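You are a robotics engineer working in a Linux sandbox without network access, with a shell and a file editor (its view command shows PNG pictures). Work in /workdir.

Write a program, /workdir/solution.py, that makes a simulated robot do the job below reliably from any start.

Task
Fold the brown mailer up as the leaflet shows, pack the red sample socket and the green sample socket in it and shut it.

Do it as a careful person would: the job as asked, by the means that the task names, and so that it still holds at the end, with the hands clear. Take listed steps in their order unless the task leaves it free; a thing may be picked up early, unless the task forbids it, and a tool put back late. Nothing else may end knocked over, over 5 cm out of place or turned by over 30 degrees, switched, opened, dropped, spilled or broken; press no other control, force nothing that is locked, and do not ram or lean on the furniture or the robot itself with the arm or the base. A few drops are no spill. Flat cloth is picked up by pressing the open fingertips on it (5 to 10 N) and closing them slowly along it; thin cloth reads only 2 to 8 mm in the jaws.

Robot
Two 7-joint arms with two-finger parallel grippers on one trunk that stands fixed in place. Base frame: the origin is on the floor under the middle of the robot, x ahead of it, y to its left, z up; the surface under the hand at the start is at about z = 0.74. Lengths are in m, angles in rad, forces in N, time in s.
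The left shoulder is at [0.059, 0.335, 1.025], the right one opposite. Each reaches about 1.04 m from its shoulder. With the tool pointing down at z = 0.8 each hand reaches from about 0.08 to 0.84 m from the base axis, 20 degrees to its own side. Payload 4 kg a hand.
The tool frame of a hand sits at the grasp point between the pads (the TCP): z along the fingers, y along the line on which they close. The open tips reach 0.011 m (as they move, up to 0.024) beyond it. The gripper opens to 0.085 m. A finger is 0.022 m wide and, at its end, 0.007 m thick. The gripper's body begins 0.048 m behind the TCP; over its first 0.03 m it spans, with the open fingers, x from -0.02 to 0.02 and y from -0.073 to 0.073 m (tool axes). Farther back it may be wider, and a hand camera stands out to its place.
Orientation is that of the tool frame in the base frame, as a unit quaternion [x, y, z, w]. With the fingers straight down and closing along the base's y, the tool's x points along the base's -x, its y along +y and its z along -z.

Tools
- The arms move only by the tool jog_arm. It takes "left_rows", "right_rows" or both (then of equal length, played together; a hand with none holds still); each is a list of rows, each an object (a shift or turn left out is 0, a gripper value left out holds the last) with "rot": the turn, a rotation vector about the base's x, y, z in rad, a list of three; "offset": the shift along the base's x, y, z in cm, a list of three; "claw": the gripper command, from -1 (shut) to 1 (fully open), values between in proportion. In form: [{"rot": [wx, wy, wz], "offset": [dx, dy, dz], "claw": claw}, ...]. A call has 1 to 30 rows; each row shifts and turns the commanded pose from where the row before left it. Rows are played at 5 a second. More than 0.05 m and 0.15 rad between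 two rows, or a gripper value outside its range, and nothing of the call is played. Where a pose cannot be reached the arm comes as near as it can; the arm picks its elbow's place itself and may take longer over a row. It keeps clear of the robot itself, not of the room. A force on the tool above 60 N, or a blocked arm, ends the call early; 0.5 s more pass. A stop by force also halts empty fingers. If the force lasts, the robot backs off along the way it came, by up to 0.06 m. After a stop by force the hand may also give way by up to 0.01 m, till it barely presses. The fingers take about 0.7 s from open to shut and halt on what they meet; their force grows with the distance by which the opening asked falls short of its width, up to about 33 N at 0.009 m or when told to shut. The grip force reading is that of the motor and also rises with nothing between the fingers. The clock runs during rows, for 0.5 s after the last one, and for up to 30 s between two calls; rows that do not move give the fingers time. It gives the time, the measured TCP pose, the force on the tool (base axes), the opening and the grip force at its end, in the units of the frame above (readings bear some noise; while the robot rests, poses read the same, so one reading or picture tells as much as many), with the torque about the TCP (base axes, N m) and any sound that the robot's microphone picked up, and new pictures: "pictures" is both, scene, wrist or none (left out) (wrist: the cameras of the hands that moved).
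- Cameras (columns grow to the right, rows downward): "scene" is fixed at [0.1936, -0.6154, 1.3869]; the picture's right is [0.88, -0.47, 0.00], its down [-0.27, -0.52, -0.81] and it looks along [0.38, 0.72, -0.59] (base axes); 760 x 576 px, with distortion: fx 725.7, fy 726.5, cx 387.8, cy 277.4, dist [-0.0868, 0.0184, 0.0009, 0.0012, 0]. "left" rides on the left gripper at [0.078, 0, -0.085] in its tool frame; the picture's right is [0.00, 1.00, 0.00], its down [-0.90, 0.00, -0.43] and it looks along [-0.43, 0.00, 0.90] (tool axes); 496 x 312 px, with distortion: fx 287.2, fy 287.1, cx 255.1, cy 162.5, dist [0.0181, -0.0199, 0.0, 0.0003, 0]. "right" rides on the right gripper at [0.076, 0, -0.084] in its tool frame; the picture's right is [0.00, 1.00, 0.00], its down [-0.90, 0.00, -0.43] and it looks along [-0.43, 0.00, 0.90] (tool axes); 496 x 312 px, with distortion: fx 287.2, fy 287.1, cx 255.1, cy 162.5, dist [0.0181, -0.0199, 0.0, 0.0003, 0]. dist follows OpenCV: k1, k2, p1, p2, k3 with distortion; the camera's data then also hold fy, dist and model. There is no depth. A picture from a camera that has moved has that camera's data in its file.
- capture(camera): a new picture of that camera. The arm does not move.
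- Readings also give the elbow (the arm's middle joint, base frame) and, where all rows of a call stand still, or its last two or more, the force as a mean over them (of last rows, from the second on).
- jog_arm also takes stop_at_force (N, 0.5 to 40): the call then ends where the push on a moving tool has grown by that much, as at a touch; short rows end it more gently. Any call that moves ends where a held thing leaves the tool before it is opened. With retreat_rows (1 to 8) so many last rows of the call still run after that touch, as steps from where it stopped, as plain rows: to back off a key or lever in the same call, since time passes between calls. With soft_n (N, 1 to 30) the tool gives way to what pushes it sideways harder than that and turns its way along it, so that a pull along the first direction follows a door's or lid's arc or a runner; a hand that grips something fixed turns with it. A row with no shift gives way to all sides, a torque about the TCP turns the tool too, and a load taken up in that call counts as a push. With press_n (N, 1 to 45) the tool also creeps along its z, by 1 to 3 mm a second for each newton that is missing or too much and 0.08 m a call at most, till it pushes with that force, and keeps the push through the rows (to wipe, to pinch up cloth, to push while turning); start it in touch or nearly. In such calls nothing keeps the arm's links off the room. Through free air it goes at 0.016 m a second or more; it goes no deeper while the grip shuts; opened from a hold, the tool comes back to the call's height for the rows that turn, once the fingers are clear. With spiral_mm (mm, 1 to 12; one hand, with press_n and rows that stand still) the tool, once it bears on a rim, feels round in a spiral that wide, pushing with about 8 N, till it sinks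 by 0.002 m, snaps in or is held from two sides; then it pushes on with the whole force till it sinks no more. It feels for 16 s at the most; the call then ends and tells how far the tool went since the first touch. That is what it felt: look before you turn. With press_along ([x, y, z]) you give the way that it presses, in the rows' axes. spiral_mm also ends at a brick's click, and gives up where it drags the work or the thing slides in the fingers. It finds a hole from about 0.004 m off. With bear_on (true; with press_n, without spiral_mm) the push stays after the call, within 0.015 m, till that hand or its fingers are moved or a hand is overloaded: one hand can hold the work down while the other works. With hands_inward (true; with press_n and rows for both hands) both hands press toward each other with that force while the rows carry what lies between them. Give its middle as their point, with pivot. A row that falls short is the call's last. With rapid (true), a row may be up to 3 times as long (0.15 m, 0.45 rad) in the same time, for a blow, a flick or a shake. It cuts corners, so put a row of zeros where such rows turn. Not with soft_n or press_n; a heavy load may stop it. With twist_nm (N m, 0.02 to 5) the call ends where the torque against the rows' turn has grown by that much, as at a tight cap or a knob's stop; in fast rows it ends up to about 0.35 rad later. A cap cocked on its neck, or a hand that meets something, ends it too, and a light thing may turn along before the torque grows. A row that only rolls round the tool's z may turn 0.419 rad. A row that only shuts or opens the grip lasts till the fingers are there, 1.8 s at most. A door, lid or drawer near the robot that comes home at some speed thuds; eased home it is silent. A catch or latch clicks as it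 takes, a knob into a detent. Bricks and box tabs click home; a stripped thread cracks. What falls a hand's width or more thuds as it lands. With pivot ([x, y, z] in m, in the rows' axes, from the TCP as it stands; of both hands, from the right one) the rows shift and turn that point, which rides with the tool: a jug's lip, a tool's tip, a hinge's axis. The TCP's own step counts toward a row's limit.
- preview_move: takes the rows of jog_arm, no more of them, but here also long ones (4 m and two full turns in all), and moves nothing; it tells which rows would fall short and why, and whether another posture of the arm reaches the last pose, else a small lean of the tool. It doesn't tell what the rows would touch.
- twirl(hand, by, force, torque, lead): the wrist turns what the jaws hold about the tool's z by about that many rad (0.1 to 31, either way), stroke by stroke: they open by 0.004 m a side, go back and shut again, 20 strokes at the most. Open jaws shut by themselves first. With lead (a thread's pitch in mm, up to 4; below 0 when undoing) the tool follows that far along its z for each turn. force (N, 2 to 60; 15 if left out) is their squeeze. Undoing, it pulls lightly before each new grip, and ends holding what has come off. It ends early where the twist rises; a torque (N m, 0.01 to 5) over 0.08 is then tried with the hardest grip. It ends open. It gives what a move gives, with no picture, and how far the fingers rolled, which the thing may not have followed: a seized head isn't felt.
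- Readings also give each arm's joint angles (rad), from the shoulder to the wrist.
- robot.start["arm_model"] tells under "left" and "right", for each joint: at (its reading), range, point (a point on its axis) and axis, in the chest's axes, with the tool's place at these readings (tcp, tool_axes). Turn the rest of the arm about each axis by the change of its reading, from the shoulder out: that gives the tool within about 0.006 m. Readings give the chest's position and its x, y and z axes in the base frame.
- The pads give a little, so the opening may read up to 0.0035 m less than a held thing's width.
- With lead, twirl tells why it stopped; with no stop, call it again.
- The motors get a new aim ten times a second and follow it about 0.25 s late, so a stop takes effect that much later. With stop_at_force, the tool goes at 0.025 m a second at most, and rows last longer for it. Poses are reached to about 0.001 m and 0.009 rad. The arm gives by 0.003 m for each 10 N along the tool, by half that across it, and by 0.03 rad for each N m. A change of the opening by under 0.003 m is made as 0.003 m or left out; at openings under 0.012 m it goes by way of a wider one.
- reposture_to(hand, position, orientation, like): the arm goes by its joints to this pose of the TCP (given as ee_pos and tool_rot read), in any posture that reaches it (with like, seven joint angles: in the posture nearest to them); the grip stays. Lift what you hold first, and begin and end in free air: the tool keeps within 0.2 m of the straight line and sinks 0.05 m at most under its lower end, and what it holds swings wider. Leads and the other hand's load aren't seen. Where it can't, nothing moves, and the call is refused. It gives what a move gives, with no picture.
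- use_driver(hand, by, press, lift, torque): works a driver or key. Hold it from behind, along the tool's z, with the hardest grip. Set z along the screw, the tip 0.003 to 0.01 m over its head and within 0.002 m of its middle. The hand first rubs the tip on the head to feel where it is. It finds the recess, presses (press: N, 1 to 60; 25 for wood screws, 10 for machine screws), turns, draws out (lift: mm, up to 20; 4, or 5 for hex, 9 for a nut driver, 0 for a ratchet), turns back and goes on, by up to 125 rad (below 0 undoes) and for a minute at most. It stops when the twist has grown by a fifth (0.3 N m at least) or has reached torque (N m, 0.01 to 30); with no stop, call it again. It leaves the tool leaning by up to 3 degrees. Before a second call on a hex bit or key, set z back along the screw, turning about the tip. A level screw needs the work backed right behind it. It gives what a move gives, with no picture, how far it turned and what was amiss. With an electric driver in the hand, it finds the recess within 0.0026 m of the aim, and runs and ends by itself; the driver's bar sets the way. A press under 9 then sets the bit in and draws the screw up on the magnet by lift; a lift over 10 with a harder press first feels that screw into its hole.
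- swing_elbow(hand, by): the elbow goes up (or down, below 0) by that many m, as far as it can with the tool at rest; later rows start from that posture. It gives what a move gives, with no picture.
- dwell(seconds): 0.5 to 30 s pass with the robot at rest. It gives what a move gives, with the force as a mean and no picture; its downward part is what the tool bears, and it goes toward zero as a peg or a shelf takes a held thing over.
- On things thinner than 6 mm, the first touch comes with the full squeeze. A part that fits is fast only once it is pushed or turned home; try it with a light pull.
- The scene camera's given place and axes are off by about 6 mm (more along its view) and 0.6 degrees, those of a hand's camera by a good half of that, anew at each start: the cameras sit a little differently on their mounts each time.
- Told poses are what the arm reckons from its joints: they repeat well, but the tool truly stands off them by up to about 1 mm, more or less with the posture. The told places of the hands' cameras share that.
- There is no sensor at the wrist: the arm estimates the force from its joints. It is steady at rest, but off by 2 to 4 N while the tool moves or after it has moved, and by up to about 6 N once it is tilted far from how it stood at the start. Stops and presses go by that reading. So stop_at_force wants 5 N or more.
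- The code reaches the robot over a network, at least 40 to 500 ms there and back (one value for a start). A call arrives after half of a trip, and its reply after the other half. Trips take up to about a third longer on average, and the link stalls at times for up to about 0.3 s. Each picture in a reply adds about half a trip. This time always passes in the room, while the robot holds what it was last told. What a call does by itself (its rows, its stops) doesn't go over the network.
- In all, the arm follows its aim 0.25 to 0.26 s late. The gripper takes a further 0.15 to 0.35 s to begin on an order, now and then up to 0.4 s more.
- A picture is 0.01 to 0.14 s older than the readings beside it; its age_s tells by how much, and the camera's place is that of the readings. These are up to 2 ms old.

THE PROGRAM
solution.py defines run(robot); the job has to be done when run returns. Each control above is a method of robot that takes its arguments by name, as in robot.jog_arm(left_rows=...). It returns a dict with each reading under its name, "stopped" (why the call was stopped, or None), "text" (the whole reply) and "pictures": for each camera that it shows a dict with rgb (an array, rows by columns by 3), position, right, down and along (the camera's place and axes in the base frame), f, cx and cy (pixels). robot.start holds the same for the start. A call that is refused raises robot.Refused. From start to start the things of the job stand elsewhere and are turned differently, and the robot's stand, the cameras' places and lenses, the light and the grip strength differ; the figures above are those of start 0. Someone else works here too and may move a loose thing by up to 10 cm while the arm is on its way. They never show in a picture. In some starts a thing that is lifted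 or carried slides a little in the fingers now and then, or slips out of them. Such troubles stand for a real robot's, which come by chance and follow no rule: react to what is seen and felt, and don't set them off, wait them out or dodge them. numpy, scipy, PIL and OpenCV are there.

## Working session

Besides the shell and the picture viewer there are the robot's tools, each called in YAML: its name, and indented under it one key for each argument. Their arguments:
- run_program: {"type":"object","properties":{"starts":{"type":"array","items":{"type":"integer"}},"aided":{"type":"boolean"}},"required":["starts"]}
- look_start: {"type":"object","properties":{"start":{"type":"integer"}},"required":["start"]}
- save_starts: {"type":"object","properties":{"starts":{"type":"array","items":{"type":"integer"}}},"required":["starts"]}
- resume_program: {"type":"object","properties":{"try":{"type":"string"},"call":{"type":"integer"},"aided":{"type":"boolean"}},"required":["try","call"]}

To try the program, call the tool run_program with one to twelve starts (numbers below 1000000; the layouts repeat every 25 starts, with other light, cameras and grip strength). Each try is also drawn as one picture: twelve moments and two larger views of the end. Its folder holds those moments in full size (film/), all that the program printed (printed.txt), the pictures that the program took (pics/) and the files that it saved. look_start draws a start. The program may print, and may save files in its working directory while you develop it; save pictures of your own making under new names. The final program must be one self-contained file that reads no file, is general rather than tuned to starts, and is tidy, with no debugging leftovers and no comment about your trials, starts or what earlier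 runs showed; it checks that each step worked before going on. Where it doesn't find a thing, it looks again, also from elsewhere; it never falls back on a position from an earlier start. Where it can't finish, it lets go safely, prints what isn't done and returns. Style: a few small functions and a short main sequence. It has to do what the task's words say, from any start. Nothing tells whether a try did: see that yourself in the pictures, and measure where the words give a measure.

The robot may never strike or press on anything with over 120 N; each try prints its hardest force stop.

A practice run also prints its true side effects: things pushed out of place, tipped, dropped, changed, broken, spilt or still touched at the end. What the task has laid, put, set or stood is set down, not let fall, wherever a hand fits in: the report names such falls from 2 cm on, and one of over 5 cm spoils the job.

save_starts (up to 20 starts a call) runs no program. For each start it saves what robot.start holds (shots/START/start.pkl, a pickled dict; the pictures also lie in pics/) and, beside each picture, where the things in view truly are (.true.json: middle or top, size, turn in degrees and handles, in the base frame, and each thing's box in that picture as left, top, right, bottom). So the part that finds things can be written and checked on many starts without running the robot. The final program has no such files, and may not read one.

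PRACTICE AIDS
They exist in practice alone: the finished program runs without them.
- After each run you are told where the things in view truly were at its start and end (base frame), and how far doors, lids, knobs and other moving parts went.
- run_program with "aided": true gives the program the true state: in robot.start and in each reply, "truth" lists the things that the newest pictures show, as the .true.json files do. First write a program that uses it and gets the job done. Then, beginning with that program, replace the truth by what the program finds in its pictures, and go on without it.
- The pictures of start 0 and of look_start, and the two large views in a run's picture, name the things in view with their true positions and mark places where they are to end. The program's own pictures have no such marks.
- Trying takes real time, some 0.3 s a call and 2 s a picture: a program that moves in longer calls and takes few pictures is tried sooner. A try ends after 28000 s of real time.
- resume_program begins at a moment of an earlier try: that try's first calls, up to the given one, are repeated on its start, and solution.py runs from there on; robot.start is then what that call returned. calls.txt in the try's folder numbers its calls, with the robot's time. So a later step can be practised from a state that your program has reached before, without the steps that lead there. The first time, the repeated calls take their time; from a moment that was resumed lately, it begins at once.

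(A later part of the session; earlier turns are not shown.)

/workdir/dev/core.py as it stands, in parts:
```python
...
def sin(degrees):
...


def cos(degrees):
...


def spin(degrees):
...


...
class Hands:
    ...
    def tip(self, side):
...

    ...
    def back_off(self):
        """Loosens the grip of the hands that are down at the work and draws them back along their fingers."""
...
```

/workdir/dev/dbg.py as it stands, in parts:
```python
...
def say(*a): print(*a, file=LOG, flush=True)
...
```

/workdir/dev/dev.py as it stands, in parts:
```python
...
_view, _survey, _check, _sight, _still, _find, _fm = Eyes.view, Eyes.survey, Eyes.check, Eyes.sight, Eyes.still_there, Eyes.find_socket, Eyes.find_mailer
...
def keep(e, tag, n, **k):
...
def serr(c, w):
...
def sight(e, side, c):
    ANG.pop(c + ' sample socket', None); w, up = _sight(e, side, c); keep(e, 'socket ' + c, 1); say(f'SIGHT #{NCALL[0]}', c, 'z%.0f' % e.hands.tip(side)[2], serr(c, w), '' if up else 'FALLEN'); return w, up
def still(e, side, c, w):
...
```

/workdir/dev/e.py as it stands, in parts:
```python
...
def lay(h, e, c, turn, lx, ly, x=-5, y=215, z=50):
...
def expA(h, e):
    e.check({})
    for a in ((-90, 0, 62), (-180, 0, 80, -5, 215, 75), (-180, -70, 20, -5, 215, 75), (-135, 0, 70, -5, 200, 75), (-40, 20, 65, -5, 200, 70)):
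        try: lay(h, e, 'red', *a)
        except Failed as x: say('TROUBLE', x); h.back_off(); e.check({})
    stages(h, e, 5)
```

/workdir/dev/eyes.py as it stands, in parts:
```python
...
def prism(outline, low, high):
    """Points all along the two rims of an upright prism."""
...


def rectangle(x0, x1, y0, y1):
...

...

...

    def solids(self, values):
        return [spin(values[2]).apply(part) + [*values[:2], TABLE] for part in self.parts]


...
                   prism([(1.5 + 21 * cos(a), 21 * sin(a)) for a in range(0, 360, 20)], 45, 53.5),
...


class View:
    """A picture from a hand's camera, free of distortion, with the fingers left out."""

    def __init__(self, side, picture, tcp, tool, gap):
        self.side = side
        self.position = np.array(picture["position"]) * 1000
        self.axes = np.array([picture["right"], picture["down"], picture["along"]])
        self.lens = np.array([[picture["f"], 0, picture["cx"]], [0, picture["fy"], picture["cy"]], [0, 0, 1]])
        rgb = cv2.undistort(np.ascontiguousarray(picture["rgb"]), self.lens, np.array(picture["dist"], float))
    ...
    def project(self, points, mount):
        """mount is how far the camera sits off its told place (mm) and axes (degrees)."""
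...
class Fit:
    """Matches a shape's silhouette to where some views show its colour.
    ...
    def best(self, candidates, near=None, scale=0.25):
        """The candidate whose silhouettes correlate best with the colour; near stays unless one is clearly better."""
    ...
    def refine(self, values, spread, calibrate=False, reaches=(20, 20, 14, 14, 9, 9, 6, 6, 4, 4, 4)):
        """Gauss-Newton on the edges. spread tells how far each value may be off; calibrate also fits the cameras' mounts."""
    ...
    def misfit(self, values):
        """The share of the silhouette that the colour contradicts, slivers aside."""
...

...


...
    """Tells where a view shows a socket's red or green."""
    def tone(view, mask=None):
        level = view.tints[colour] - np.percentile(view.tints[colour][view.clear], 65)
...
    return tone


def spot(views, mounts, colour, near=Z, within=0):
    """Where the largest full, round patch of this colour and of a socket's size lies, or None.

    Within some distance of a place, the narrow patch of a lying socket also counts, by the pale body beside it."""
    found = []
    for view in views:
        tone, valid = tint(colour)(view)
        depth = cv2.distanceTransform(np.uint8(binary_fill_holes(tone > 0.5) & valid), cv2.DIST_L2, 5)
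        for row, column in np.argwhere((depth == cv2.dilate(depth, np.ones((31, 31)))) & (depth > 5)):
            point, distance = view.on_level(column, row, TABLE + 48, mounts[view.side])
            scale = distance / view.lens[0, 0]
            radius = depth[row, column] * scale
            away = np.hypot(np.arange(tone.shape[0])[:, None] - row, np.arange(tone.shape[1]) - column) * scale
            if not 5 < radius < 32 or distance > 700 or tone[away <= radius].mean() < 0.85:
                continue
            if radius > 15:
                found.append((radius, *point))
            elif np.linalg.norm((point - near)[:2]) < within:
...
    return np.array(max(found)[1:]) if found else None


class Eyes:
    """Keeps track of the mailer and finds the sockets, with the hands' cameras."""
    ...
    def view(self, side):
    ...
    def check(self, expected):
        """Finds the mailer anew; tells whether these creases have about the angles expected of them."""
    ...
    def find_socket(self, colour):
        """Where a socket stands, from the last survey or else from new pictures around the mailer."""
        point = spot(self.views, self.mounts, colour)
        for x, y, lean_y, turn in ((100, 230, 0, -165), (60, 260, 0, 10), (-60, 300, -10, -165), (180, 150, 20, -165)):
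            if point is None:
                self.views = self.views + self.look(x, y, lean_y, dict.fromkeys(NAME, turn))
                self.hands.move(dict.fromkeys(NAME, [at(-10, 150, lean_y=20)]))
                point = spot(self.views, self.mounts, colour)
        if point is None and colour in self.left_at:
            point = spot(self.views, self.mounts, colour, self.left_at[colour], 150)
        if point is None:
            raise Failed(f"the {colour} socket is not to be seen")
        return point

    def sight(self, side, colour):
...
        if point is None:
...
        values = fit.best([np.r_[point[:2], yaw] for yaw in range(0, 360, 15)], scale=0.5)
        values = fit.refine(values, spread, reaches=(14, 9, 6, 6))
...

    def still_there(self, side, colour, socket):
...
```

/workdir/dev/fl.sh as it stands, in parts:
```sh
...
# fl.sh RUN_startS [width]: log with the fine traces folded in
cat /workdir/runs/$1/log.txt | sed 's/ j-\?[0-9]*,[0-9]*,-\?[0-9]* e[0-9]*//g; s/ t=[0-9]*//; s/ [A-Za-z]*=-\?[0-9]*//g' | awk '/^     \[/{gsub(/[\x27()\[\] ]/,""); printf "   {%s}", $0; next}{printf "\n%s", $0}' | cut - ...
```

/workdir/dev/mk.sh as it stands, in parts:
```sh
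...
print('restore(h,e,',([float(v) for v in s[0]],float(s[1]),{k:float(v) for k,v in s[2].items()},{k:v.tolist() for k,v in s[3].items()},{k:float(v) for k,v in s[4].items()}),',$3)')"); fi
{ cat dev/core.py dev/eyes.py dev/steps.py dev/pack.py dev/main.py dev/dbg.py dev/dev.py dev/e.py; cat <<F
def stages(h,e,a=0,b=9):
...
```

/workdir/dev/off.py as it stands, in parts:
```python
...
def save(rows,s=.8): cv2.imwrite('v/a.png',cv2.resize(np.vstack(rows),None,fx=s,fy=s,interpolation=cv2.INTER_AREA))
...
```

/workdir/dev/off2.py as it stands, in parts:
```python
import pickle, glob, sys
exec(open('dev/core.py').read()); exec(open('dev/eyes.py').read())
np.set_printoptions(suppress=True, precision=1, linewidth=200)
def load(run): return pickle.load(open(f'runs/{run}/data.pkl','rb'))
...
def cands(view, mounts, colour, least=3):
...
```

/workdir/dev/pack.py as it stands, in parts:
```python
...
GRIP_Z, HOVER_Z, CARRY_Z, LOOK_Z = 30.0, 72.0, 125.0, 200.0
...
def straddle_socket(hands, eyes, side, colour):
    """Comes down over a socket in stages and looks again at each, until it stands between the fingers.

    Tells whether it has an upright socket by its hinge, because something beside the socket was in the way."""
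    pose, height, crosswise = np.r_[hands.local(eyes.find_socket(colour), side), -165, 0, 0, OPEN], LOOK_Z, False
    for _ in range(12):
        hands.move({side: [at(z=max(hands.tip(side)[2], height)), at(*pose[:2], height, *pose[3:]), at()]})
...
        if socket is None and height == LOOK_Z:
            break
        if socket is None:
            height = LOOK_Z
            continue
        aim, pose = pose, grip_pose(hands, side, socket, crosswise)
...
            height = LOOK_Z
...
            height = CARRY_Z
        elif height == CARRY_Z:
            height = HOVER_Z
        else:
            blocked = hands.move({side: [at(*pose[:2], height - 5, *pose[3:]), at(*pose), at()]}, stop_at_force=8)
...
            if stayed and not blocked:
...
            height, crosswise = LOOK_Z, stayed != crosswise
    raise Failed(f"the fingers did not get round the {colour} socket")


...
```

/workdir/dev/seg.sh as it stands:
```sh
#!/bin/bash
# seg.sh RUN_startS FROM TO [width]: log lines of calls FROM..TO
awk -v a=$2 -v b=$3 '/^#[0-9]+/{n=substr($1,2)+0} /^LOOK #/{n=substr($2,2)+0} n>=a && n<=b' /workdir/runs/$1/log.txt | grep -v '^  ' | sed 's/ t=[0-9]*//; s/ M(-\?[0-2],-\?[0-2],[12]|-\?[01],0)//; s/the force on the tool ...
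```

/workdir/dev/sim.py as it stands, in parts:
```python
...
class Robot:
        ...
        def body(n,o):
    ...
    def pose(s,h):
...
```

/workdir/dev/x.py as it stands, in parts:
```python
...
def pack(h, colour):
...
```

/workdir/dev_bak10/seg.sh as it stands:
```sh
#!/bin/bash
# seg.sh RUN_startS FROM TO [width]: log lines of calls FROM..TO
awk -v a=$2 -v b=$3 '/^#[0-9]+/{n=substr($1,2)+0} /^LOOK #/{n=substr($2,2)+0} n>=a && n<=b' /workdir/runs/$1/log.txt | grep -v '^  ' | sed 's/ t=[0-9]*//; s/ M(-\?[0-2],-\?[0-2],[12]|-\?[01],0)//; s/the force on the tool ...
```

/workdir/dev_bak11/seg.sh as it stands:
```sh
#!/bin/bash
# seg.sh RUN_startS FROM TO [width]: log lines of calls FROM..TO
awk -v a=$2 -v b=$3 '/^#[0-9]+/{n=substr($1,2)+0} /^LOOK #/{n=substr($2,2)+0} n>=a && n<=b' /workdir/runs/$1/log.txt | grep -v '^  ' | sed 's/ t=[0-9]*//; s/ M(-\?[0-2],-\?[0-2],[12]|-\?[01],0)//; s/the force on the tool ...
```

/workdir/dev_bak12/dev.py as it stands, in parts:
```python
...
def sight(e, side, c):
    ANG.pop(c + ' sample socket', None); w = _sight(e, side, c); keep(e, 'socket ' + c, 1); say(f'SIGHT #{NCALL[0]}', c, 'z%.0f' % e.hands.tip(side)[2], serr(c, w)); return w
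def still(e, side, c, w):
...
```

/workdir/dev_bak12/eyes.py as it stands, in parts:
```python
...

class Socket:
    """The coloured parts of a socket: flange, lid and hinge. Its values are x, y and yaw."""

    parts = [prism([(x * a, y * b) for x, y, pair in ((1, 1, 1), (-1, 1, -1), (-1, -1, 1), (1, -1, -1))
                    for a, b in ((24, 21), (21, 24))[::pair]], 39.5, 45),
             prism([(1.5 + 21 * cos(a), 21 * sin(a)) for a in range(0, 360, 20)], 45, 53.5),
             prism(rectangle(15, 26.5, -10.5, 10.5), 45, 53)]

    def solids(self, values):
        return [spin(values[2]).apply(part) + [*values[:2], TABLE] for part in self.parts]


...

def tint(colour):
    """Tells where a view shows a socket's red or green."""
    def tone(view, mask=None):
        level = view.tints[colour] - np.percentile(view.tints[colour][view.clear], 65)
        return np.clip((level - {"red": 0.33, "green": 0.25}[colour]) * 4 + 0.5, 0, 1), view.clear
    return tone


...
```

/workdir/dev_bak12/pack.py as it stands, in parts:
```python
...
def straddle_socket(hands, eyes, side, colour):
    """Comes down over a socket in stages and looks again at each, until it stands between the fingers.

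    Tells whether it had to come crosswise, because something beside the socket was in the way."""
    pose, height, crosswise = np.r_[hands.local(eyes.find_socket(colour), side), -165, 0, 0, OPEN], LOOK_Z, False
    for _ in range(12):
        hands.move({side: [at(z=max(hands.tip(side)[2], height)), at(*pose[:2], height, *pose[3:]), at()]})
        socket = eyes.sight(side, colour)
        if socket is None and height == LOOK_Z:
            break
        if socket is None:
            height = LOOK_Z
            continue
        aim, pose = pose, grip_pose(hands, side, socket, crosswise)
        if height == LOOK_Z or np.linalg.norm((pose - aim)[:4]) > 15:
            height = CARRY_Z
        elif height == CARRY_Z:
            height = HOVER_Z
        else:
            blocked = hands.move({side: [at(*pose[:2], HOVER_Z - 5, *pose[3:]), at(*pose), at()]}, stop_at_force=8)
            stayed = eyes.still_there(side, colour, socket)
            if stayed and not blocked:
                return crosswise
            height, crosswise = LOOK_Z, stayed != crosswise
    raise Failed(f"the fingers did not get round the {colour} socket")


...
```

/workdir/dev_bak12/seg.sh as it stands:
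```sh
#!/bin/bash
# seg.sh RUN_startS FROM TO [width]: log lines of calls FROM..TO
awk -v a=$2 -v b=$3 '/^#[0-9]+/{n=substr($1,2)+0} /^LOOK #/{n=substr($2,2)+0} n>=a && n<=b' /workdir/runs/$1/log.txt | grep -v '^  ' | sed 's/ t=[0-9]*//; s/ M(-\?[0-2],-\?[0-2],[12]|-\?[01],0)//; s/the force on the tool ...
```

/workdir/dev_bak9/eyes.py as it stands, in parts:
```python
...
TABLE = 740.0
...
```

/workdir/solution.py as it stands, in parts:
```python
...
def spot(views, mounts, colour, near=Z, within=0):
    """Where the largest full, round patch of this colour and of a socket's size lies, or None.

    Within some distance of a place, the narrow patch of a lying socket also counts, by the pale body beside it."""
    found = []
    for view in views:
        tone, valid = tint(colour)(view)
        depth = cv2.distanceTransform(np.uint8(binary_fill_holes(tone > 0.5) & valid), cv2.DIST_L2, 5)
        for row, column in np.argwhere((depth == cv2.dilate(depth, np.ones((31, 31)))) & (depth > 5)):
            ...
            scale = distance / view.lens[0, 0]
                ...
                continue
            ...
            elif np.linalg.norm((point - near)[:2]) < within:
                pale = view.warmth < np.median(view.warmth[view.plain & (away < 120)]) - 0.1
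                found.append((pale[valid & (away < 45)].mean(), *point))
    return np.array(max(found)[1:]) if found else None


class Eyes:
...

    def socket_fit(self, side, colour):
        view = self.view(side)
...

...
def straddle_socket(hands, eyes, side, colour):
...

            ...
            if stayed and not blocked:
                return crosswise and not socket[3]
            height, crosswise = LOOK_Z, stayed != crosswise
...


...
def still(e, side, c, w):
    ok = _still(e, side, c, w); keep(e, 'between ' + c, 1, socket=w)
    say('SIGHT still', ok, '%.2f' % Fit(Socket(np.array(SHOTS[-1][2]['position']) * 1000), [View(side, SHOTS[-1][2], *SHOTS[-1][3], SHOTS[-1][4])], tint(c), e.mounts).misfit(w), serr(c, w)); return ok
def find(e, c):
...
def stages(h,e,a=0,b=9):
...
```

```bash
cd /workdir; grep "SIGHT\|LAID\|TROUBLE\|grip36\|STOPPED\|stopped\|FAILED\|DONE" runs/065_start201/log.txt | sed 's/ t=[0-9]*//; s/e([-0-9.,]*) tilt/tilt/' | cut -c1-120 | head -80
```

```text
SIGHT #238 red z200 (619,231) e(-0.7,1.6,-0)
SIGHT #240 red z125 (617,232) e(-2.6,0.5,-180)
SIGHT #242 red z72 (617,232) e(-3.1,0.5,-180)
SIGHT still True 0.04 (617,232) e(-3.1,0.5,-180)
#245 grip36 l(175,216,26) F(0,2,3) j-20,64,30 e126 o50.0 M(0,0,1|1,0) 
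LAID ([0.439, 0.274, 0.769], 174.0, 108)
SIGHT #291 red z200 (439,283) tilt108 seen[439. 283. 172.  90.] true[0.439, 0.274, 0.769]
SIGHT #293 red z125 (438,282) tilt108 seen[438. 282. 179.  90.] true[0.439, 0.274, 0.769]
SIGHT #295 red z72 (441,282) tilt108 seen[441. 282. 182.  90.] true[0.439, 0.274, 0.769]
SIGHT still False 0.78 (441,282) tilt106 seen[441. 282. 182.  90.] true[0.441, 0.276, 0.769]
SIGHT #299 red z200 (437,287) tilt108 seen[437. 287. 177.  90.] true[0.436, 0.278, 0.769]
SIGHT #301 red z125 (435,287) tilt108 seen[435. 287. 179.  90.] true[0.436, 0.278, 0.769]
SIGHT #303 red z71 (437,288) tilt108 seen[437. 288. 174.  90.] true[0.436, 0.278, 0.769]
SIGHT still False 0.67 (437,288) tilt107 seen[437. 288. 174.  90.] true[0.437, 0.281, 0.769]
SIGHT #307 red z200 (439,290) tilt107 seen[439. 290. 177.  90.] true[0.437, 0.281, 0.769]
SIGHT #309 red z125 (435,291) tilt107 seen[435. 291. 174.  90.] true[0.437, 0.281, 0.769]
SIGHT #311 red z71 (439,290) tilt107 seen[439. 290. 174.  90.] true[0.437, 0.281, 0.769]
SIGHT still False 0.66 (439,290) tilt107 seen[439. 290. 174.  90.] true[0.438, 0.284, 0.769]
SIGHT #315 red z200 (436,293) tilt107 seen[436. 293. 173.  90.] true[0.437, 0.284, 0.769]
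SIGHT #317 red z125 (436,293) tilt107 seen[436. 293. 173.  90.] true[0.437, 0.284, 0.769]
SIGHT #319 red z72 (437,293) tilt107 seen[437. 293. 175.  90.] true[0.437, 0.284, 0.769]
SIGHT still False 0.79 (437,293) tilt108 seen[437. 293. 175.  90.] true[0.441, 0.287, 0.769]
TROUBLE the fingers did not get round the red socket
SIGHT #363 red z200 (441,296) tilt108 seen[441. 296. 175.  90.] true[0.441, 0.287, 0.769]
SIGHT #365 red z125 (441,296) tilt108 seen[441. 296. 173.  90.] true[0.441, 0.287, 0.769]
SIGHT #367 red z72 (440,296) tilt108 seen[440. 296. 181.  90.] true[0.441, 0.287, 0.769]
SIGHT still False 0.80 (440,296) tilt107 seen[440. 296. 181.  90.] true[0.442, 0.289, 0.769]
SIGHT #371 red z200 (443,297) tilt107 seen[443. 297. 178.  90.] true[0.442, 0.289, 0.769]
SIGHT #373 red z125 (444,297) tilt107 seen[444. 297. 179.  90.] true[0.442, 0.289, 0.769]
SIGHT #375 red z72 (450,298) tilt107 seen[450. 298. 194.  90.] true[0.442, 0.289, 0.769]
SIGHT #377 red z124 (446,299) tilt107 seen[446. 299. 173.  90.] true[0.442, 0.289, 0.769]
SIGHT #379 red z125 (443,297) tilt107 seen[443. 297. 179.  90.] true[0.442, 0.289, 0.769]
SIGHT #381 red z72 (444,296) tilt107 seen[444. 296. 183.  90.] true[0.442, 0.289, 0.769]
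SIGHT still False 0.80 (444,296) tilt106 seen[444. 296. 183.  90.] true[0.443, 0.29, 0.769]
SIGHT #385 red z200 (445,298) tilt106 seen[445. 298. 181.  90.] true[0.443, 0.29, 0.769]
SIGHT #387 red z125 (451,299) tilt106 seen[451. 299. 193.  90.] true[0.443, 0.29, 0.769]
SIGHT #389 red z72 (446,342) tilt106 seen[446. 342.  15.  90.] true[0.443, 0.29, 0.769]
TROUBLE the fingers did not get round the red socket
SIGHT #431 red z200 (445,298) tilt106 seen[445. 298. 173.  90.] true[0.443, 0.29, 0.769]
SIGHT #433 red z126 (454,299) tilt106 seen[454. 299. 193.  90.] true[0.443, 0.29, 0.769]
SIGHT #435 red z124 (451,298) tilt106 seen[451. 298. 184.  90.] true[0.443, 0.29, 0.769]
SIGHT #437 red z73 (447,342) tilt106 seen[447. 342.  13.  90.] true[0.443, 0.29, 0.769]
SIGHT #439 red z126 (436,339) tilt106 seen[436. 339.   9.  90.] true[0.443, 0.29, 0.769]
SIGHT #441 red z72 (444,339) tilt106 seen[444. 339.  -0.  90.] true[0.443, 0.29, 0.769]
#442 dle_sock l(-6,308,63) F(0,1,-1) j-21,24,157 e139 M(0,0,1|1,0) stopped in row 3 (left hand): the force on the tool c
SIGHT still False 0.63 (444,339) tilt107 seen[444. 339.  -0.  90.] true[0.434, 0.292, 0.769]
SIGHT #445 red z200 (446,300) tilt108 seen[446. 300. 178.  90.] true[0.437, 0.292, 0.769]
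SIGHT #447 red z125 (437,301) tilt108 seen[437. 301. 177.  90.] true[0.437, 0.292, 0.769]
SIGHT #449 red z72 (439,301) tilt108 seen[439. 301. 180.  90.] true[0.437, 0.292, 0.769]
SIGHT still False 0.77 (439,301) tilt108 seen[439. 301. 180.  90.] true[0.435, 0.295, 0.769]
SIGHT #453 red z200 (434,306) tilt108 seen[434. 306. 172.  90.] true[0.433, 0.296, 0.769]
SIGHT #455 red z125 (437,305) tilt108 seen[437. 305. 175.  90.] true[0.433, 0.296, 0.769]
SIGHT #457 red z71 (433,305) tilt108 seen[433. 305. 180.  90.] true[0.433, 0.296, 0.769]
SIGHT still False 0.74 (433,305) tilt106 seen[433. 305. 180.  90.] true[0.436, 0.299, 0.769]
TROUBLE the fingers did not get round the red socket
SIGHT #503 red z200 (441,306) tilt106 seen[441. 306. 179.  90.] true[0.436, 0.299, 0.769]
SIGHT #505 red z125 (440,306) tilt106 seen[440. 306. 185.  90.] true[0.436, 0.299, 0.769]
SIGHT #507 red z72 (442,350) tilt106 seen[442. 350.  12.  90.] true[0.436, 0.299, 0.769]
SIGHT #509 red z125 (430,347) tilt106 seen[430. 347.   7.  90.] true[0.436, 0.299, 0.769]
SIGHT #511 red z72 (435,347) tilt106 seen[435. 347.   0.  90.] true[0.436, 0.299, 0.769]
#512 dle_sock l(-16,315,63) F(-0,-1,-0) j-19,22,160 e140 M(0,0,1|1,0) stopped in row 3 (left hand): the force on the too
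SIGHT still False 0.66 (435,347) tilt107 seen[435. 347.   0.  90.] true[0.427, 0.301, 0.769]
SIGHT #515 red z200 (437,308) tilt107 seen[437. 308. 177.  90.] true[0.427, 0.301, 0.769]
SIGHT #517 red z125 (432,310) tilt107 seen[432. 310. 175.  90.] true[0.427, 0.301, 0.769]
SIGHT #519 red z72 (428,310) tilt107 seen[428. 310. 173.  90.] true[0.427, 0.301, 0.769]
SIGHT still False 0.78 (428,310) tilt108 seen[428. 310. 173.  90.] true[0.432, 0.304, 0.769]
SIGHT #523 red z201 (432,313) tilt108 seen[432. 313. 171.  90.] true[0.432, 0.304, 0.769]
SIGHT #525 red z125 (433,313) tilt108 seen[433. 313. 171.  90.] true[0.432, 0.304, 0.769]
SIGHT #527 red z72 (445,312) tilt108 seen[445. 312. 180.  90.] true[0.432, 0.304, 0.769]
SIGHT #529 red z125 (433,313) tilt108 seen[433. 313. 171.  90.] true[0.432, 0.304, 0.769]
TROUBLE the fingers did not get round the red socket
SIGHT #587 red z201 (432,312) tilt108 seen[432. 312. 171.  90.] true[0.432, 0.304, 0.769]
SIGHT #589 red z125 (433,313) tilt108 seen[433. 313. 171.  90.] true[0.432, 0.304, 0.769]
SIGHT #591 red z72 (433,313) tilt108 seen[433. 313. 172.  90.] true[0.432, 0.304, 0.769]
SIGHT still False 0.77 (433,313) tilt108 seen[433. 313. 172.  90.] true[0.436, 0.307, 0.769]
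SIGHT #595 red z200 (436,316) tilt108 seen[436. 316. 171.  90.] true[0.436, 0.307, 0.769]
SIGHT #597 red z125 (437,316) tilt108 seen[437. 316. 171.  90.] true[0.436, 0.307, 0.769]
SIGHT #599 red z72 (439,316) tilt108 seen[439. 316. 172.  90.] true[0.436, 0.307, 0.769]
SIGHT still False 0.73 (439,316) tilt108 seen[439. 316. 172.  90.] true[0.438, 0.31, 0.769]
SIGHT #603 red z200 (438,320) tilt108 seen[438. 320. 170.  90.] true[0.439, 0.31, 0.769]
```

```bash
cd /workdir; python3 - <<'E'
def sub(p, *pairs):
    s=open(p).read()
    for a,b in pairs:
        assert a in s, a
        s=s.replace(a,b)
    open(p,'w').write(s)
s=open('dev/eyes.py').read()
a=s.index('class Socket:'); b=s.index('class View:')
s=s[:a]+'''class Rigid:
    """A shape of convex parts that stands on the table. Its values are x, y and yaw."""

    def __init__(self, *parts):
        self.parts = parts

    def solids(self, values):
        return [spin(values[2]).apply(part) + [*values[:2], TABLE] for part in self.parts]


SOCKET_TOP = Rigid(prism([(24, 21), (21, 24), (-21, 24), (-24, 21), (-24, -21), (-21, -24), (21, -24), (24, -21)], 39.5, 45),
                   prism([(1.5 + 21 * cos(a), 21 * sin(a)) for a in range(0, 360, 20)], 45, 53.5),
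                   prism(rectangle(15, 26.5, -10.5, 10.5), 45, 53))
FALLEN_SOCKET = Rigid(prism(rectangle(-27, 27, -24, 24), 2, 49))


'''+s[b:]
a=s.index('def tint(colour):'); b=s.index('def spot(')
s=s[:a]+'''def pale(view):
    """Tells where a view shows something paler than the table, such as a socket's body."""
    return np.clip((np.median(view.warmth[view.plain]) - view.warmth - 0.1) * 10 + 0.5, 0, 1)


def tint(colour, with_body=False):
    """Tells where a view shows a socket's red or green."""
    def tone(view, mask=None):
        level = view.tints[colour] - np.percentile(view.tints[colour][view.clear], 65)
        level = (level - {"red": 0.33, "green": 0.25}[colour]) * 4 + 0.5
        return np.clip(level, pale(view) if with_body else 0, 1), view.clear
    return tone


'''+s[b:]
a=s.index('    def socket_fit(')
s=s[:a]+'''    def sight(self, side, colour):
        """The x, y and yaw of a socket below a hand, or None, and whether it stands upright."""
        views, spread = [self.view(side)], np.r_[10, 10, 20]
        point = spot(views, self.mounts, colour, self.hands.measured(side)[0], 55)
        if point is None:
            return None, False
        fit = Fit(SOCKET_TOP, views, tint(colour), self.mounts)
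        values = fit.best([np.r_[point[:2], yaw] for yaw in range(0, 360, 15)], scale=0.5)
        values = fit.refine(values, spread, reaches=(14, 9, 6, 6))
        values = fit.best([fit.refine(values + [0, 0, yaw], spread, reaches=(6, 4, 4)) for yaw in range(0, 360, 90)], scale=1)
        if fit.misfit(values) < 0.2:
            return values, True
        fit = Fit(FALLEN_SOCKET, views, tint(colour, True), self.mounts)
        values = fit.best([np.r_[point[:2] + [x + 22 * cos(yaw), y + 22 * sin(yaw)], yaw]
                           for yaw in range(0, 360, 15) for x in (-8, 0, 8) for y in (-8, 0, 8)], scale=0.5)
        return fit.refine(values, spread, reaches=(9, 6, 6)), False

    def still_there(self, side, colour, socket):
        return Fit(SOCKET_TOP, [self.view(side)], tint(colour), self.mounts).misfit(socket) < 0.25
'''
open('dev/eyes.py','w').write(s)
sub('dev/eyes.py',('''                pale = view.warmth < np.median(view.warmth[view.plain & (away < 120)]) - 0.1
                found.append((pale[valid & (away < 45)].mean(), *point))''','''                found.append((pale(view)[valid & (away < 45)].mean(), *point))'''))
sub('dev/pack.py',
('''        socket = eyes.sight(side, colour)
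''','''        socket, upright = eyes.sight(side, colour)
'''),
('''        if height == LOOK_Z or np.linalg.norm((pose - aim)[:4]) > 15:
            height = CARRY_Z
        elif height == CARRY_Z:
''','''        if height != LOOK_Z and not upright:
            height = LOOK_Z
        elif upright and (height == LOOK_Z or np.linalg.norm((pose - aim)[:4]) > 15):
            height = CARRY_Z
        elif height == CARRY_Z:
'''),
('''HOVER_Z - 5, *pose[3:])''','''height - 5, *pose[3:])'''),
('''stayed = eyes.still_there(side, colour, socket)''','''stayed = not upright or eyes.still_there(side, colour, socket)'''),
('''return crosswise and not socket[3]''','''return crosswise and upright'''))
sub('dev/dev.py',
("w = _sight(e, side, c); keep(e, 'socket ' + c, 1); say(f'SIGHT #{NCALL[0]}', c, 'z%.0f' % e.hands.tip(side)[2], serr(c, w)); return w",
 "w, up = _sight(e, side, c); keep(e, 'socket ' + c, 1); say(f'SIGHT #{NCALL[0]}', c, 'z%.0f' % e.hands.tip(side)[2], serr(c, w), '' if up else 'FALLEN'); return w, up"),
("Socket(np.array(SHOTS[-1][2]['position']) * 1000)","SOCKET_TOP"))
E
cat > /tmp/t7.py <<'E'
exec(open('dev/off2.py').read())
from PIL import Image
class H:
    def __init__(s,t): s.t=t
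    def measured(s,side): return s.t
def sight(d,c):
    v=views(d)[0]; e=Eyes(H(d['views'][0][3])); e.mounts={k:np.array(x) for k,x in d['state'][3].items()}; e.view=lambda s: v
    w,up=e.sight(v.side,c); return w,up,v,e
ims=[]; mis=[]
for run in ['065_start201','063_start220','061_start220']+[r[5:] for r in sorted(glob.glob('runs/056_*')+glob.glob('runs/061_*'))if '220' not in r]:
    k=0
    for d in load(run):
        if not d['tag'].startswith('socket'): continue
        c=d['tag'].split()[1]; t=d['angles'].get(c+' sample socket')
        if t is None: continue
        z=d['views'][0][3][0][2]-740
        if t['tilt']>45:
            if z<190: continue
            k+=1
            if k>4: continue
            w,up,v,e=sight(d,c); print(run,d['call'],up,w,t['centre'],t['yaw'],t['tilt'])
            if w is None: continue
            im=cv2.undistort(np.ascontiguousarray(d['views'][0][2]['rgb']),v.lens,np.array(d['views'][0][2]['dist'],float))
            px=v.project(FALLEN_SOCKET.solids(w)[0],e.mounts[v.side]); cv2.polylines(im,[cv2.convexHull(px.round().astype(np.int32))],True,(0,0,255),1)
            m=px.mean(0); ims.append(Image.fromarray(im).crop((m[0]-60,m[1]-60,m[0]+60,m[1]+60)).resize((240,240)))
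        else:
            w,up,v,e=sight(d,c)
            mis.append(Fit(SOCKET_TOP,[v],tint(c),e.mounts).misfit(w) if up else 9)
            if not up: print('NOT UP',run,d['call'],z,w)
print(len(mis),np.sort(mis)[-8:].round(3).tolist())
W=Image.new('RGB',(240*6,480))
for i,im in enumerate(ims[:12]): W.paste(im,(240*(i%6),240*(i//6)))
W.save('v/a.png')
E
time python3 /tmp/t7.py
```

```text
065_start201 291 False [444.2 274.2 259.1] [0.439, 0.274, 0.769] 174.0 108
065_start201 299 False [441.3 277.6 257.9] [0.436, 0.278, 0.769] 173.0 108
065_start201 307 False [442.3 281.3 258.7] [0.437, 0.281, 0.769] 174.0 107
065_start201 315 False [443.4 283.9 258.6] [0.437, 0.284, 0.769] 174.0 107
063_start220 297 False [524.1 408.   95.5] [0.52, 0.407, 0.765] 36.0 90
063_start220 313 False [524.2 408.   95.2] [0.52, 0.407, 0.765] 36.0 90
063_start220 329 False [525.  407.9  94.9] [0.52, 0.407, 0.765] 36.0 90
063_start220 345 False [524.9 407.4  98.1] [0.52, 0.407, 0.765] 36.0 90
061_start220 262 False [454.7 250.2  76.7] [0.459, 0.248, 0.765] -96.0 90
061_start220 274 False [454.6 250.4  77.4] [0.459, 0.248, 0.765] -96.0 90
061_start220 286 False [455.  250.   76.7] [0.459, 0.248, 0.765] -96.0 90
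061_start220 298 False [455.4 250.1  78.2] [0.459, 0.248, 0.765] -96.0 90
169 [0.025, 0.026, 0.027, 0.033, 0.04, 0.042, 0.046, 0.047]
real	0m13.956s
user	0m13.455s
sys	0m1.272s
```

View /workdir/v/a.png

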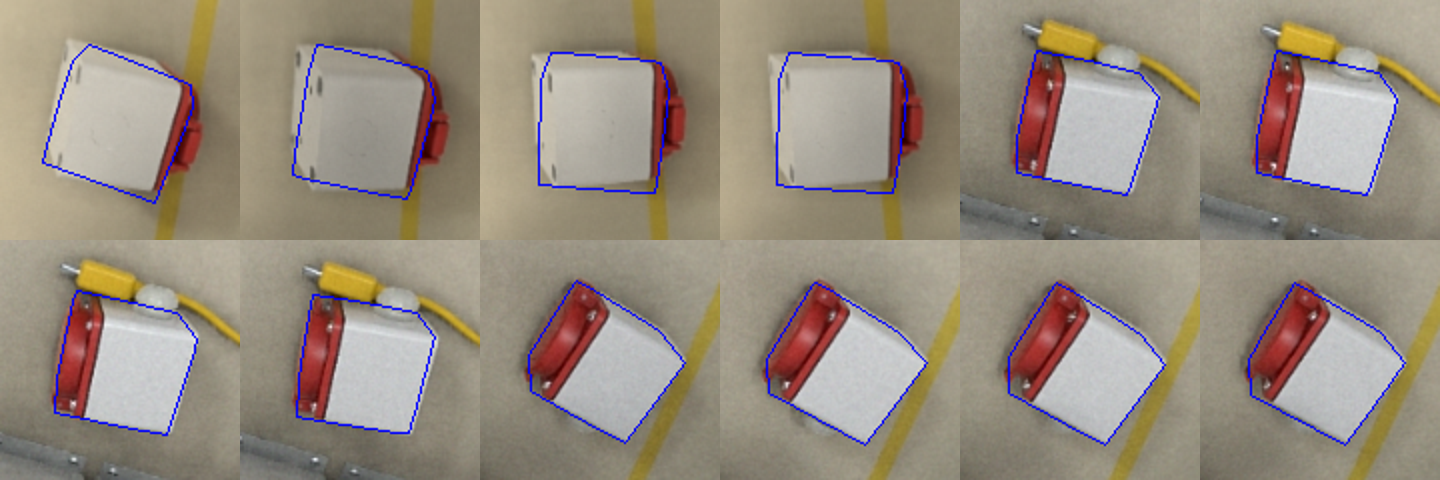

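```bash
cd /workdir; python3 - <<'E'
s=open('dev/e.py').read()
s=s.replace("except Failed as x: say('TROUBLE', x); h.back_off(); e.check({})","except Failed as x:\n            say('TROUBLE', x); h.back_off(); e.check({})\n            if 'get round' in str(x): return")
s=s.replace("stages(h, e, 5)","stages(h, e, 5, 6)")
open('dev/e.py','w').write(s)
E
dev/mk.sh 'expA(h,e)' 061_start201 230
```

```text
(no output)
```

resume_program:
  try: "061_start201"
  call: 230
  aided: true

```text
start 201: the program ran to its end; ended at 1463 s after 499 calls; force stops 0; side effects: red sample socket was let fall 4 cm into its place; picture: runs/066_start201/film.png
truly, at the start (base frame, m): brown mailer middle [0.349, 0.032, 0.741], turned -97.0 degrees; red sample socket middle [0.615, 0.235, 0.768], turned -149.0 degrees; brown mailer inside top [0.353, 0.031, 0.743], turned -97.0 degrees; green sample socket middle [0.591, -0.215, 0.768], turned -58.0 degrees; socket lid middle [0.618, 0.231, 0.794], turned to -0.0 degrees (shut 0.0, open 115.0); socket lid middle [0.595, -0.213, 0.794], turned to -0.0 degrees (shut 0.0, open 115.0); caged glass middle [0.463, -0.345, 0.794], turned 0.0 degrees; brown mailer left lid wing middle [0.536, 0.118, 0.741], turned to 0.0 degrees (shut 90.0, open 0.0); brown mailer left back ear middle [0.449, 0.135, 0.741], turned to 0.0 degrees (shut 90.0, open 0.0); brown mailer right lid wing middle [0.51, -0.096, 0.741], turned to 0.0 degrees (shut 90.0, open 0.0); brown mailer right back ear middle [0.422, -0.092, 0.741], turned to 0.0 degrees (shut 90.0, open 0.0); brown mailer left inner wall middle [0.373, 0.233, 0.741], turned to 0.0 degrees (shut 90.0, open 0.0); brown mailer left wall top middle [0.369, 0.196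, 0.741], turned to 0.0 degrees (shut 90.0, open 0.0); yellow plug middle [0.444, 0.392, 0.746], turned 90.0 degrees; brown mailer right inner wall middle [0.325, -0.17, 0.741], turned to 0.0 degrees (shut 90.0, open 0.0); brown mailer left outer wall middle [0.364, 0.159, 0.741], turned to -0.0 degrees (shut 90.0, open 0.0)
truly, at the end (base frame, m): brown mailer middle [0.425, 0.032, 0.741], turned -94.0 degrees; red sample socket middle [0.555, 0.155, 0.771], turned -68.0 degrees; brown mailer inside top [0.429, 0.032, 0.743], turned -94.0 degrees; green sample socket middle [0.591, -0.215, 0.768], turned -58.0 degrees; brown mailer left lid wing middle [0.49, 0.135, 0.863], turned to -0.2 degrees (shut 90.0, open 0.0); brown mailer right lid wing middle [0.474, -0.08, 0.863], turned to -0.0 degrees (shut 90.0, open 0.0); brown mailer tuck flap middle [0.485, 0.027, 0.946], turned to 1.0 degrees (shut 90.0, open 0.0); brown mailer right wall top middle [0.418, -0.058, 0.81], turned to 91.0 degrees (shut 90.0, open 0.0); brown mailer left wall top middle [0.432, 0.122, 0.81], turned to 93.0 degrees (shut 90.0, open 0.0); brown mailer lid middle [0.482, 0.028, 0.863], turned to -1.8 degrees (shut 90.0, open 0.0); brown mailer right outer wall middle [0.418, -0.061, 0.776], turned to 89.6 degrees (shut 90.0, open 0.0); brown mailer left outer wall middle [0.432, 0.125, 0.776], turned to 89.6 degrees (shut 90.0, open 0.0); brown mailer right inner wall middle [0.418, -0.054, 0.776], turned to 88.5 degrees (shut 90.0, open 0.0); brown mailer left inner wall middle [0.431, 0.118, 0.776], turned to 86.4 degrees (shut 90.0, open 0.0); brown mailer left back ear middle [0.462, 0.119, 0.775], turned to 89.5 degrees (shut 90.0, open 0.0); brown mailer front wall middle [0.371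, 0.036, 0.776], turned to 90.0 degrees (shut 90.0, open 0.0)
truly, parts that move: socket lid turns from 0 (shut) to 115 (open) degrees: -0 at the start, -0 to -0 on the way, -0 at the end; socket lid turns from 0 (shut) to 115 (open) degrees: -0 at the start, -0 to -0 on the way, -0 at the end; brown mailer left lid wing turns from 90 (shut) to 0 (open) degrees: 0 at the start, -0.2 to 0 on the way, -0.2 at the end; brown mailer left back ear turns from 90 (shut) to 0 (open) degrees: 0 at the start, 0 to 89.5 on the way, 89.5 at the end; brown mailer right lid wing turns from 90 (shut) to 0 (open) degrees: 0 at the start, 0 to 0 on the way, -0 at the end; brown mailer right back ear turns from 90 (shut) to 0 (open) degrees: 0 at the start, 0 to 89.5 on the way, 89.5 at the end; brown mailer left inner wall turns from 90 (shut) to 0 (open) degrees: 0 at the start, 0 to 86.4 on the way, 86.4 at the end; brown mailer left wall top turns from 90 (shut) to 0 (open) degrees: 0 at the start, 0 to 93 on the way, 93 at the end
A step broke off: the socket is not in the fingers
A step broke off: the socket is not in the fingers
A step broke off: the socket is not in the fingers
A step broke off: the socket is not in the fingers
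A step broke off: the socket is not in the fingers
```

```bash
cd /workdir; grep "SIGHT\|LAID\|TROUBLE\|grip36\|STOPPED\|stopped\|FAILED\|DONE" runs/066_start201/log.txt | sed 's/ t=[0-9]*//; s/e([-0-9.,]*) tilt/tilt/' | cut -c1-120 | head -60
```

```text
SIGHT #238 red z199 (619,231) e(-0.8,1.6,-0) 
SIGHT #240 red z125 (618,232) e(-2.5,0.7,180) 
SIGHT #242 red z72 (617,232) e(-3.1,0.7,-180) 
SIGHT still True 0.06 (617,232) e(-3.1,0.7,-180)
#245 grip36 l(175,216,25) F(1,-0,0) j-20,64,30 e126 o50.0 M(1,0,1|1,0) 
LAID ([0.439, 0.272, 0.769], 174.0, 108)
SIGHT #291 red z200 (443,274) tilt108 seen[443. 274. 268.] true[0.439, 0.272, 0.769] FALLEN
#294 grip36 l(-1,241,26) F(1,0,1) j20,34,-55 e137 o50.0 M(0,0,1|1,0) 
#297  l(-5,215,90) F(1,-1,0) j-83,65,170 e93 M(0,0,1|1,0) stopped in row 16 (left hand): the held thing left the tool; t
TROUBLE stopped in row 16 (left hand): the held thing left the tool; the commanded pose is now the measured one
SIGHT #309 red z200 (488,226) tilt90 seen[488. 226.  35.] true[0.489, 0.22, 0.765] FALLEN
#311 grip36 l(50,198,33) F(-1,1,10) j-24,33,90 e136 o51.7 M(0,0,1|1,0) 
LAID ([0.522, 0.22, 0.768], -36.0, 0)
SIGHT #324 red z200 (526,224) e(-0.9,-0.7,-0) 
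SIGHT #327 red z126 (524,223) e(-2.8,0.0,-180) 
SIGHT #329 red z72 (524,222) e(-3.6,0.2,180) 
SIGHT still True 0.06 (524,222) e(-3.6,0.2,180)
#332 grip36 l(84,197,25) F(-0,1,-1) j-10,45,-63 e133 o50.0 M(0,0,1|1,0) 
LAID ([0.555, 0.155, 0.771], -68.0, 88)
SIGHT #379 red z201 (311,402) tilt88 seen[311. 402. 182.] true[0.555, 0.155, 0.771] FALLEN
#381 grip36 l(-142,360,23) F(-0,1,-2) j-44,25,133 e137 M(0,0,1|1,0) 
TROUBLE the socket is not in the fingers
SIGHT #442 red z200 (312,400) tilt88 seen[312. 400. 181.] true[0.555, 0.155, 0.771] FALLEN
#444 grip36 l(-141,357,24) F(-0,0,0) j-45,26,134 e137 M(0,0,1|1,0) 
STOPPED pack_socket red the socket is not in the fingers
SIGHT #507 red z200 (311,400) tilt88 seen[311. 400. 180.] true[0.555, 0.155, 0.771] FALLEN
#509 grip36 l(-144,357,23) F(1,2,0) j-46,25,134 e137 M(0,0,1|1,0) 
STOPPED pack_socket red the socket is not in the fingers
SIGHT #570 red z200 (312,399) tilt88 seen[312. 399. 181.] true[0.555, 0.155, 0.771] FALLEN
#572 grip36 l(-142,355,23) F(-2,1,-1) j-45,25,133 e137 M(1,0,1|1,0) 
STOPPED pack_socket red the socket is not in the fingers
SIGHT #635 red z201 (311,400) tilt88 seen[311. 400. 180.] true[0.555, 0.155, 0.771] FALLEN
#637 grip36 l(-142,359,23) F(-1,2,-2) j-46,26,134 e137 M(0,0,1|1,0) 
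STOPPED pack_socket red the socket is not in the fingers
SIGHT #698 red z201 (312,399) tilt88 seen[312. 399. 181.] true[0.555, 0.155, 0.771] FALLEN
#700 grip36 l(-141,357,23) F(-1,1,-1) j-44,25,134 e137 M(0,0,1|1,0) 
STOPPED pack_socket red the socket is not in the fingers
FAILED five tries did not do it
```

```bash
cd /workdir; cat > /tmp/t8.py <<'E'
exec(open('dev/off2.py').read())
from PIL import Image
D=load('066_start201'); ims=[]
for d in D:
    if 335<d['call']<380:
        m={s:np.array(x) for s,x in d['state'][3].items()}; V=views(d)
        print(d['tag'],d['call'],len(V),spot(V,m,'red',np.r_[430,280,0],250))
        for s,v in zip(d['views'],V):
            px=v.project(np.array([[555,155,771.]]),m[v.side])[0]
            if 0<px[0]<496 and 0<px[1]<312 and len(ims)<12:
                ims.append(Image.fromarray(s[2]['rgb']).crop((px[0]-60,px[1]-60,px[0]+60,px[1]+60)).resize((240,240)))
                print('   ',v.position.round(),[tuple(np.round(c).astype(int).tolist()) for c in sorted(cands(v,m,'red',2))[::-1] if np.hypot(c[1]-555,c[2]-155)<60][:1])
        if d['tag'].startswith('socket'):
            print(Fit(FALLEN_SOCKET,V,tint('red',True),m).misfit(np.r_[311,402,182.]))
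W=Image.new('RGB',(240*6,480))
for i,im in enumerate(ims[:12]): W.paste(im,(240*(i%6),240*(i//6)))
W.save('v/a.png')
E
python3 /tmp/t8.py; dev/seg.sh 066_start201 332 380 140 | head -30
```

```text
 345 4 None
    [ 354.  202. 1089.] [(6, 579, 162)]
    [ 327. -126. 1088.] []
    [ 473. -169. 1077.] [(3, 567, 177)]
scan red 361 8 [575.5 160.9 788. ]
    [ 467.  238. 1087.] [(7, 575, 162)]
    [ 581.  295. 1088.] [(12, 573, 175)]
    [ 311.  306. 1082.] [(3, 574, 154)]
    [ 543.  188. 1088.] [(8, 573, 170)]
scan red 377 8 [574.7 166.5 788. ]
    [ 467.  240. 1087.] [(7, 574, 164)]
    [ 582.  292. 1088.] [(12, 572, 177)]
    [ 312.  306. 1082.] []
    [ 544.  188. 1089.] [(8, 579, 155)]
socket red 379 1 [334.1 395.3 788. ]
    [ 294.  367. 1038.] []
0.7058823529411765
#332 grip36 l(84,197,25) F(-0,1,-1) j-10,45,-63 e133 o50.0 
#333  l(83,197,92) F(0,1,-1) j-10,54,-63 e136 o50.0 
#335  l(-4,201,91) F(-2,-3,1) j-84,61,127 e96 o50.0 
#336 ELBOW l(-4,201,91) F(-1,-1,-0) j-48,55,175 e116 o50.0 left hand out of reach, approached as far as the arm can: row 1
#337  l(-4,202,76) F(-0,-2,0) j-49,54,173 e113 o50.0 
#338 grip85 l(-4,211,79) F(-0,-2,1) j-49,54,173 e114 
#339  l(-3,276,170) F(0,-1,-0) j-60,59,134 e139 
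#340  l(-11,149,250) F(0,1,-0) j-74,62,138 e139 r(-10,150,250) F(0,-1,1) j-28,54,148 e144 
#343  l(-11,151,250) F(-2,0,-2) j-28,62,-10 e143 r(-11,150,250) F(2,-1,-0) j-4,56,-21 e144 
LOOK #345  (425,32,-5) e(-0,-0,-0.6) [90,88,0]
LAID ([0.555, 0.155, 0.771], -68.0, 88)
#346  l(99,229,249) F(1,1,-1) j-60,81,133 e136 r(99,229,250) F(2,-1,-1) j-27,72,134 e140 
#349 socket l(-10,150,251) F(1,-0,-1) j-77,61,135 e138 r(-10,150,250) F(3,1,-0) j-38,53,145 e144 
#350  l(60,261,250) F(0,0,-0) j-19,70,-19 e142 r(62,260,250) F(-0,-0,-0) j0,68,-28 e143 
#353 socket l(-10,150,250) F(-0,-1,-0) j-28,62,-9 e143 r(-10,151,249) F(5,1,-1) j-6,56,-22 e144 
#354  l(-61,301,250) F(-0,-0,-2) j-54,68,145 e144 r(-61,301,250) F(2,-2,-0) j-21,69,131 e144 
#357 socket l(-10,150,250) F(0,2,-1) j-62,61,148 e141 r(-10,150,251) F(0,1,-1) j-23,55,149 e144 
#358  l(180,150,250) F(-1,0,-0) j-50,77,146 e132 r(180,151,249) F(1,0,-0) j-17,68,150 e137 
#361 socket l(-10,149,250) F(-0,-1,0) j-63,60,148 e141 r(-9,150,250) F(2,-1,1) j-21,55,150 e144 
#362  l(100,231,250) F(-2,0,-1) j-48,77,140 e138 r(99,229,250) F(0,-1,-0) j-15,71,139 e141 
#365 socket l(-10,150,251) F(0,-0,-2) j-63,60,148 e141 r(-10,150,250) F(3,-1,-1) j-23,55,149 e144 
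#366  l(60,259,250) F(-0,-0,-1) j-11,70,-15 e142 r(62,261,250) F(1,-3,-1) j12,68,-24 e143 
#369 socket l(-10,150,251) F(-0,1,-2) j-17,63,-6 e143 r(-10,149,251) F(1,1,-2) j5,57,-19 e144 
#370  l(-61,301,250) F(-1,2,-2) j-36,67,151 e144 r(-60,300,250) F(3,-2,-1) j-10,69,132 e144 
#373 socket l(-10,150,249) F(-1,1,-0) j-45,61,158 e143 r(-10,150,250) F(1,1,-1) j-12,55,152 e144 
#374  l(180,151,250) F(-0,2,-2) j-37,77,152 e133 r(180,150,250) F(0,-1,-0) j-5,70,155 e138 
#377 socket l(-11,150,250) F(-0,2,-1) j-45,61,159 e143 r(-10,150,250) F(3,-0,0) j-10,55,152 e144 
#378 dle_sock l(-82,343,201) F(0,1,-0) j-37,55,171 e144 
SIGHT #379 red z201 (311,402) e(-139.7,320.5,160) tilt88 seen[311. 402. 182.] true[0.555, 0.155, 0.771] FALLEN
#380 dle_sock l(-142,360,29) F(-0,1,-2) j-44,25,133 e137 
```

View /workdir/v/a.png

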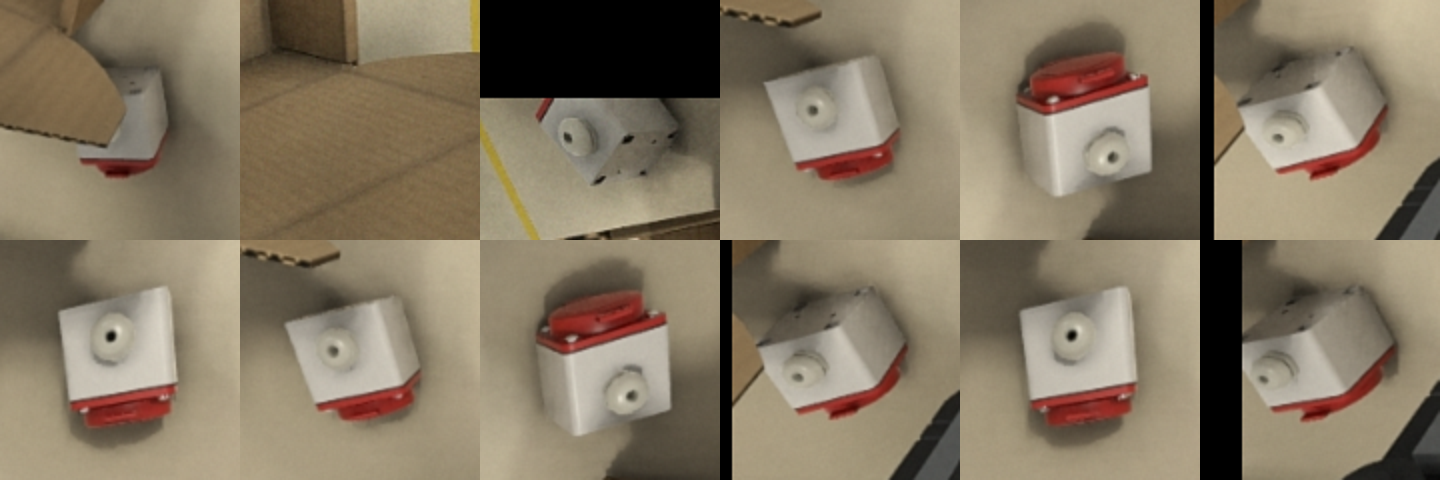

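```bash
cd /workdir; python3 - <<'E'
def sub(p, *pairs):
    s=open(p).read()
    for a,b in pairs:
        assert a in s, a
        s=s.replace(a,b)
    open(p,'w').write(s)
sub('dev/eyes.py',('self.left_at[colour], 150)','self.left_at[colour], 250)'),
('''        return fit.refine(values, spread, reaches=(9, 6, 6)), False
''','''        values = fit.refine(values, spread, reaches=(9, 6, 6))
        return values if fit.misfit(values) < 0.4 else None, False
'''))
E
cat >> dev/e.py <<'E'
def expB(h, e):
    e.check({})
    for c, a in (('green', (-180, 0, 75, -5, 215, 52)), ('red', (-90, 0, 62))):
        try: lay(h, e, c, *a)
        except Failed as x: say('TROUBLE', x); h.back_off(); e.check({})
    stages(h, e, 5)
E
sed -i 's/^ims=\[\]; mis=\[\]/ims=[]; mis=[]; F=[]/; s/            if w is None: continue$/            if w is None: continue\n            F.append(round(float(Fit(FALLEN_SOCKET,[v],tint(c,True),e.mounts).misfit(w)),2))/; s/^print(len(mis)/print(F);print(len(mis)/' /tmp/t7.py; python3 /tmp/t7.py | tail -2; dev/mk.sh 'expB(h,e)' 061_start201 230
```

```text
[0.1, 0.15, 0.13, 0.13, 0.08, 0.1, 0.09, 0.09, 0.02, 0.03, 0.02, 0.02]
169 [0.025, 0.026, 0.027, 0.033, 0.04, 0.042, 0.046, 0.047]
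```

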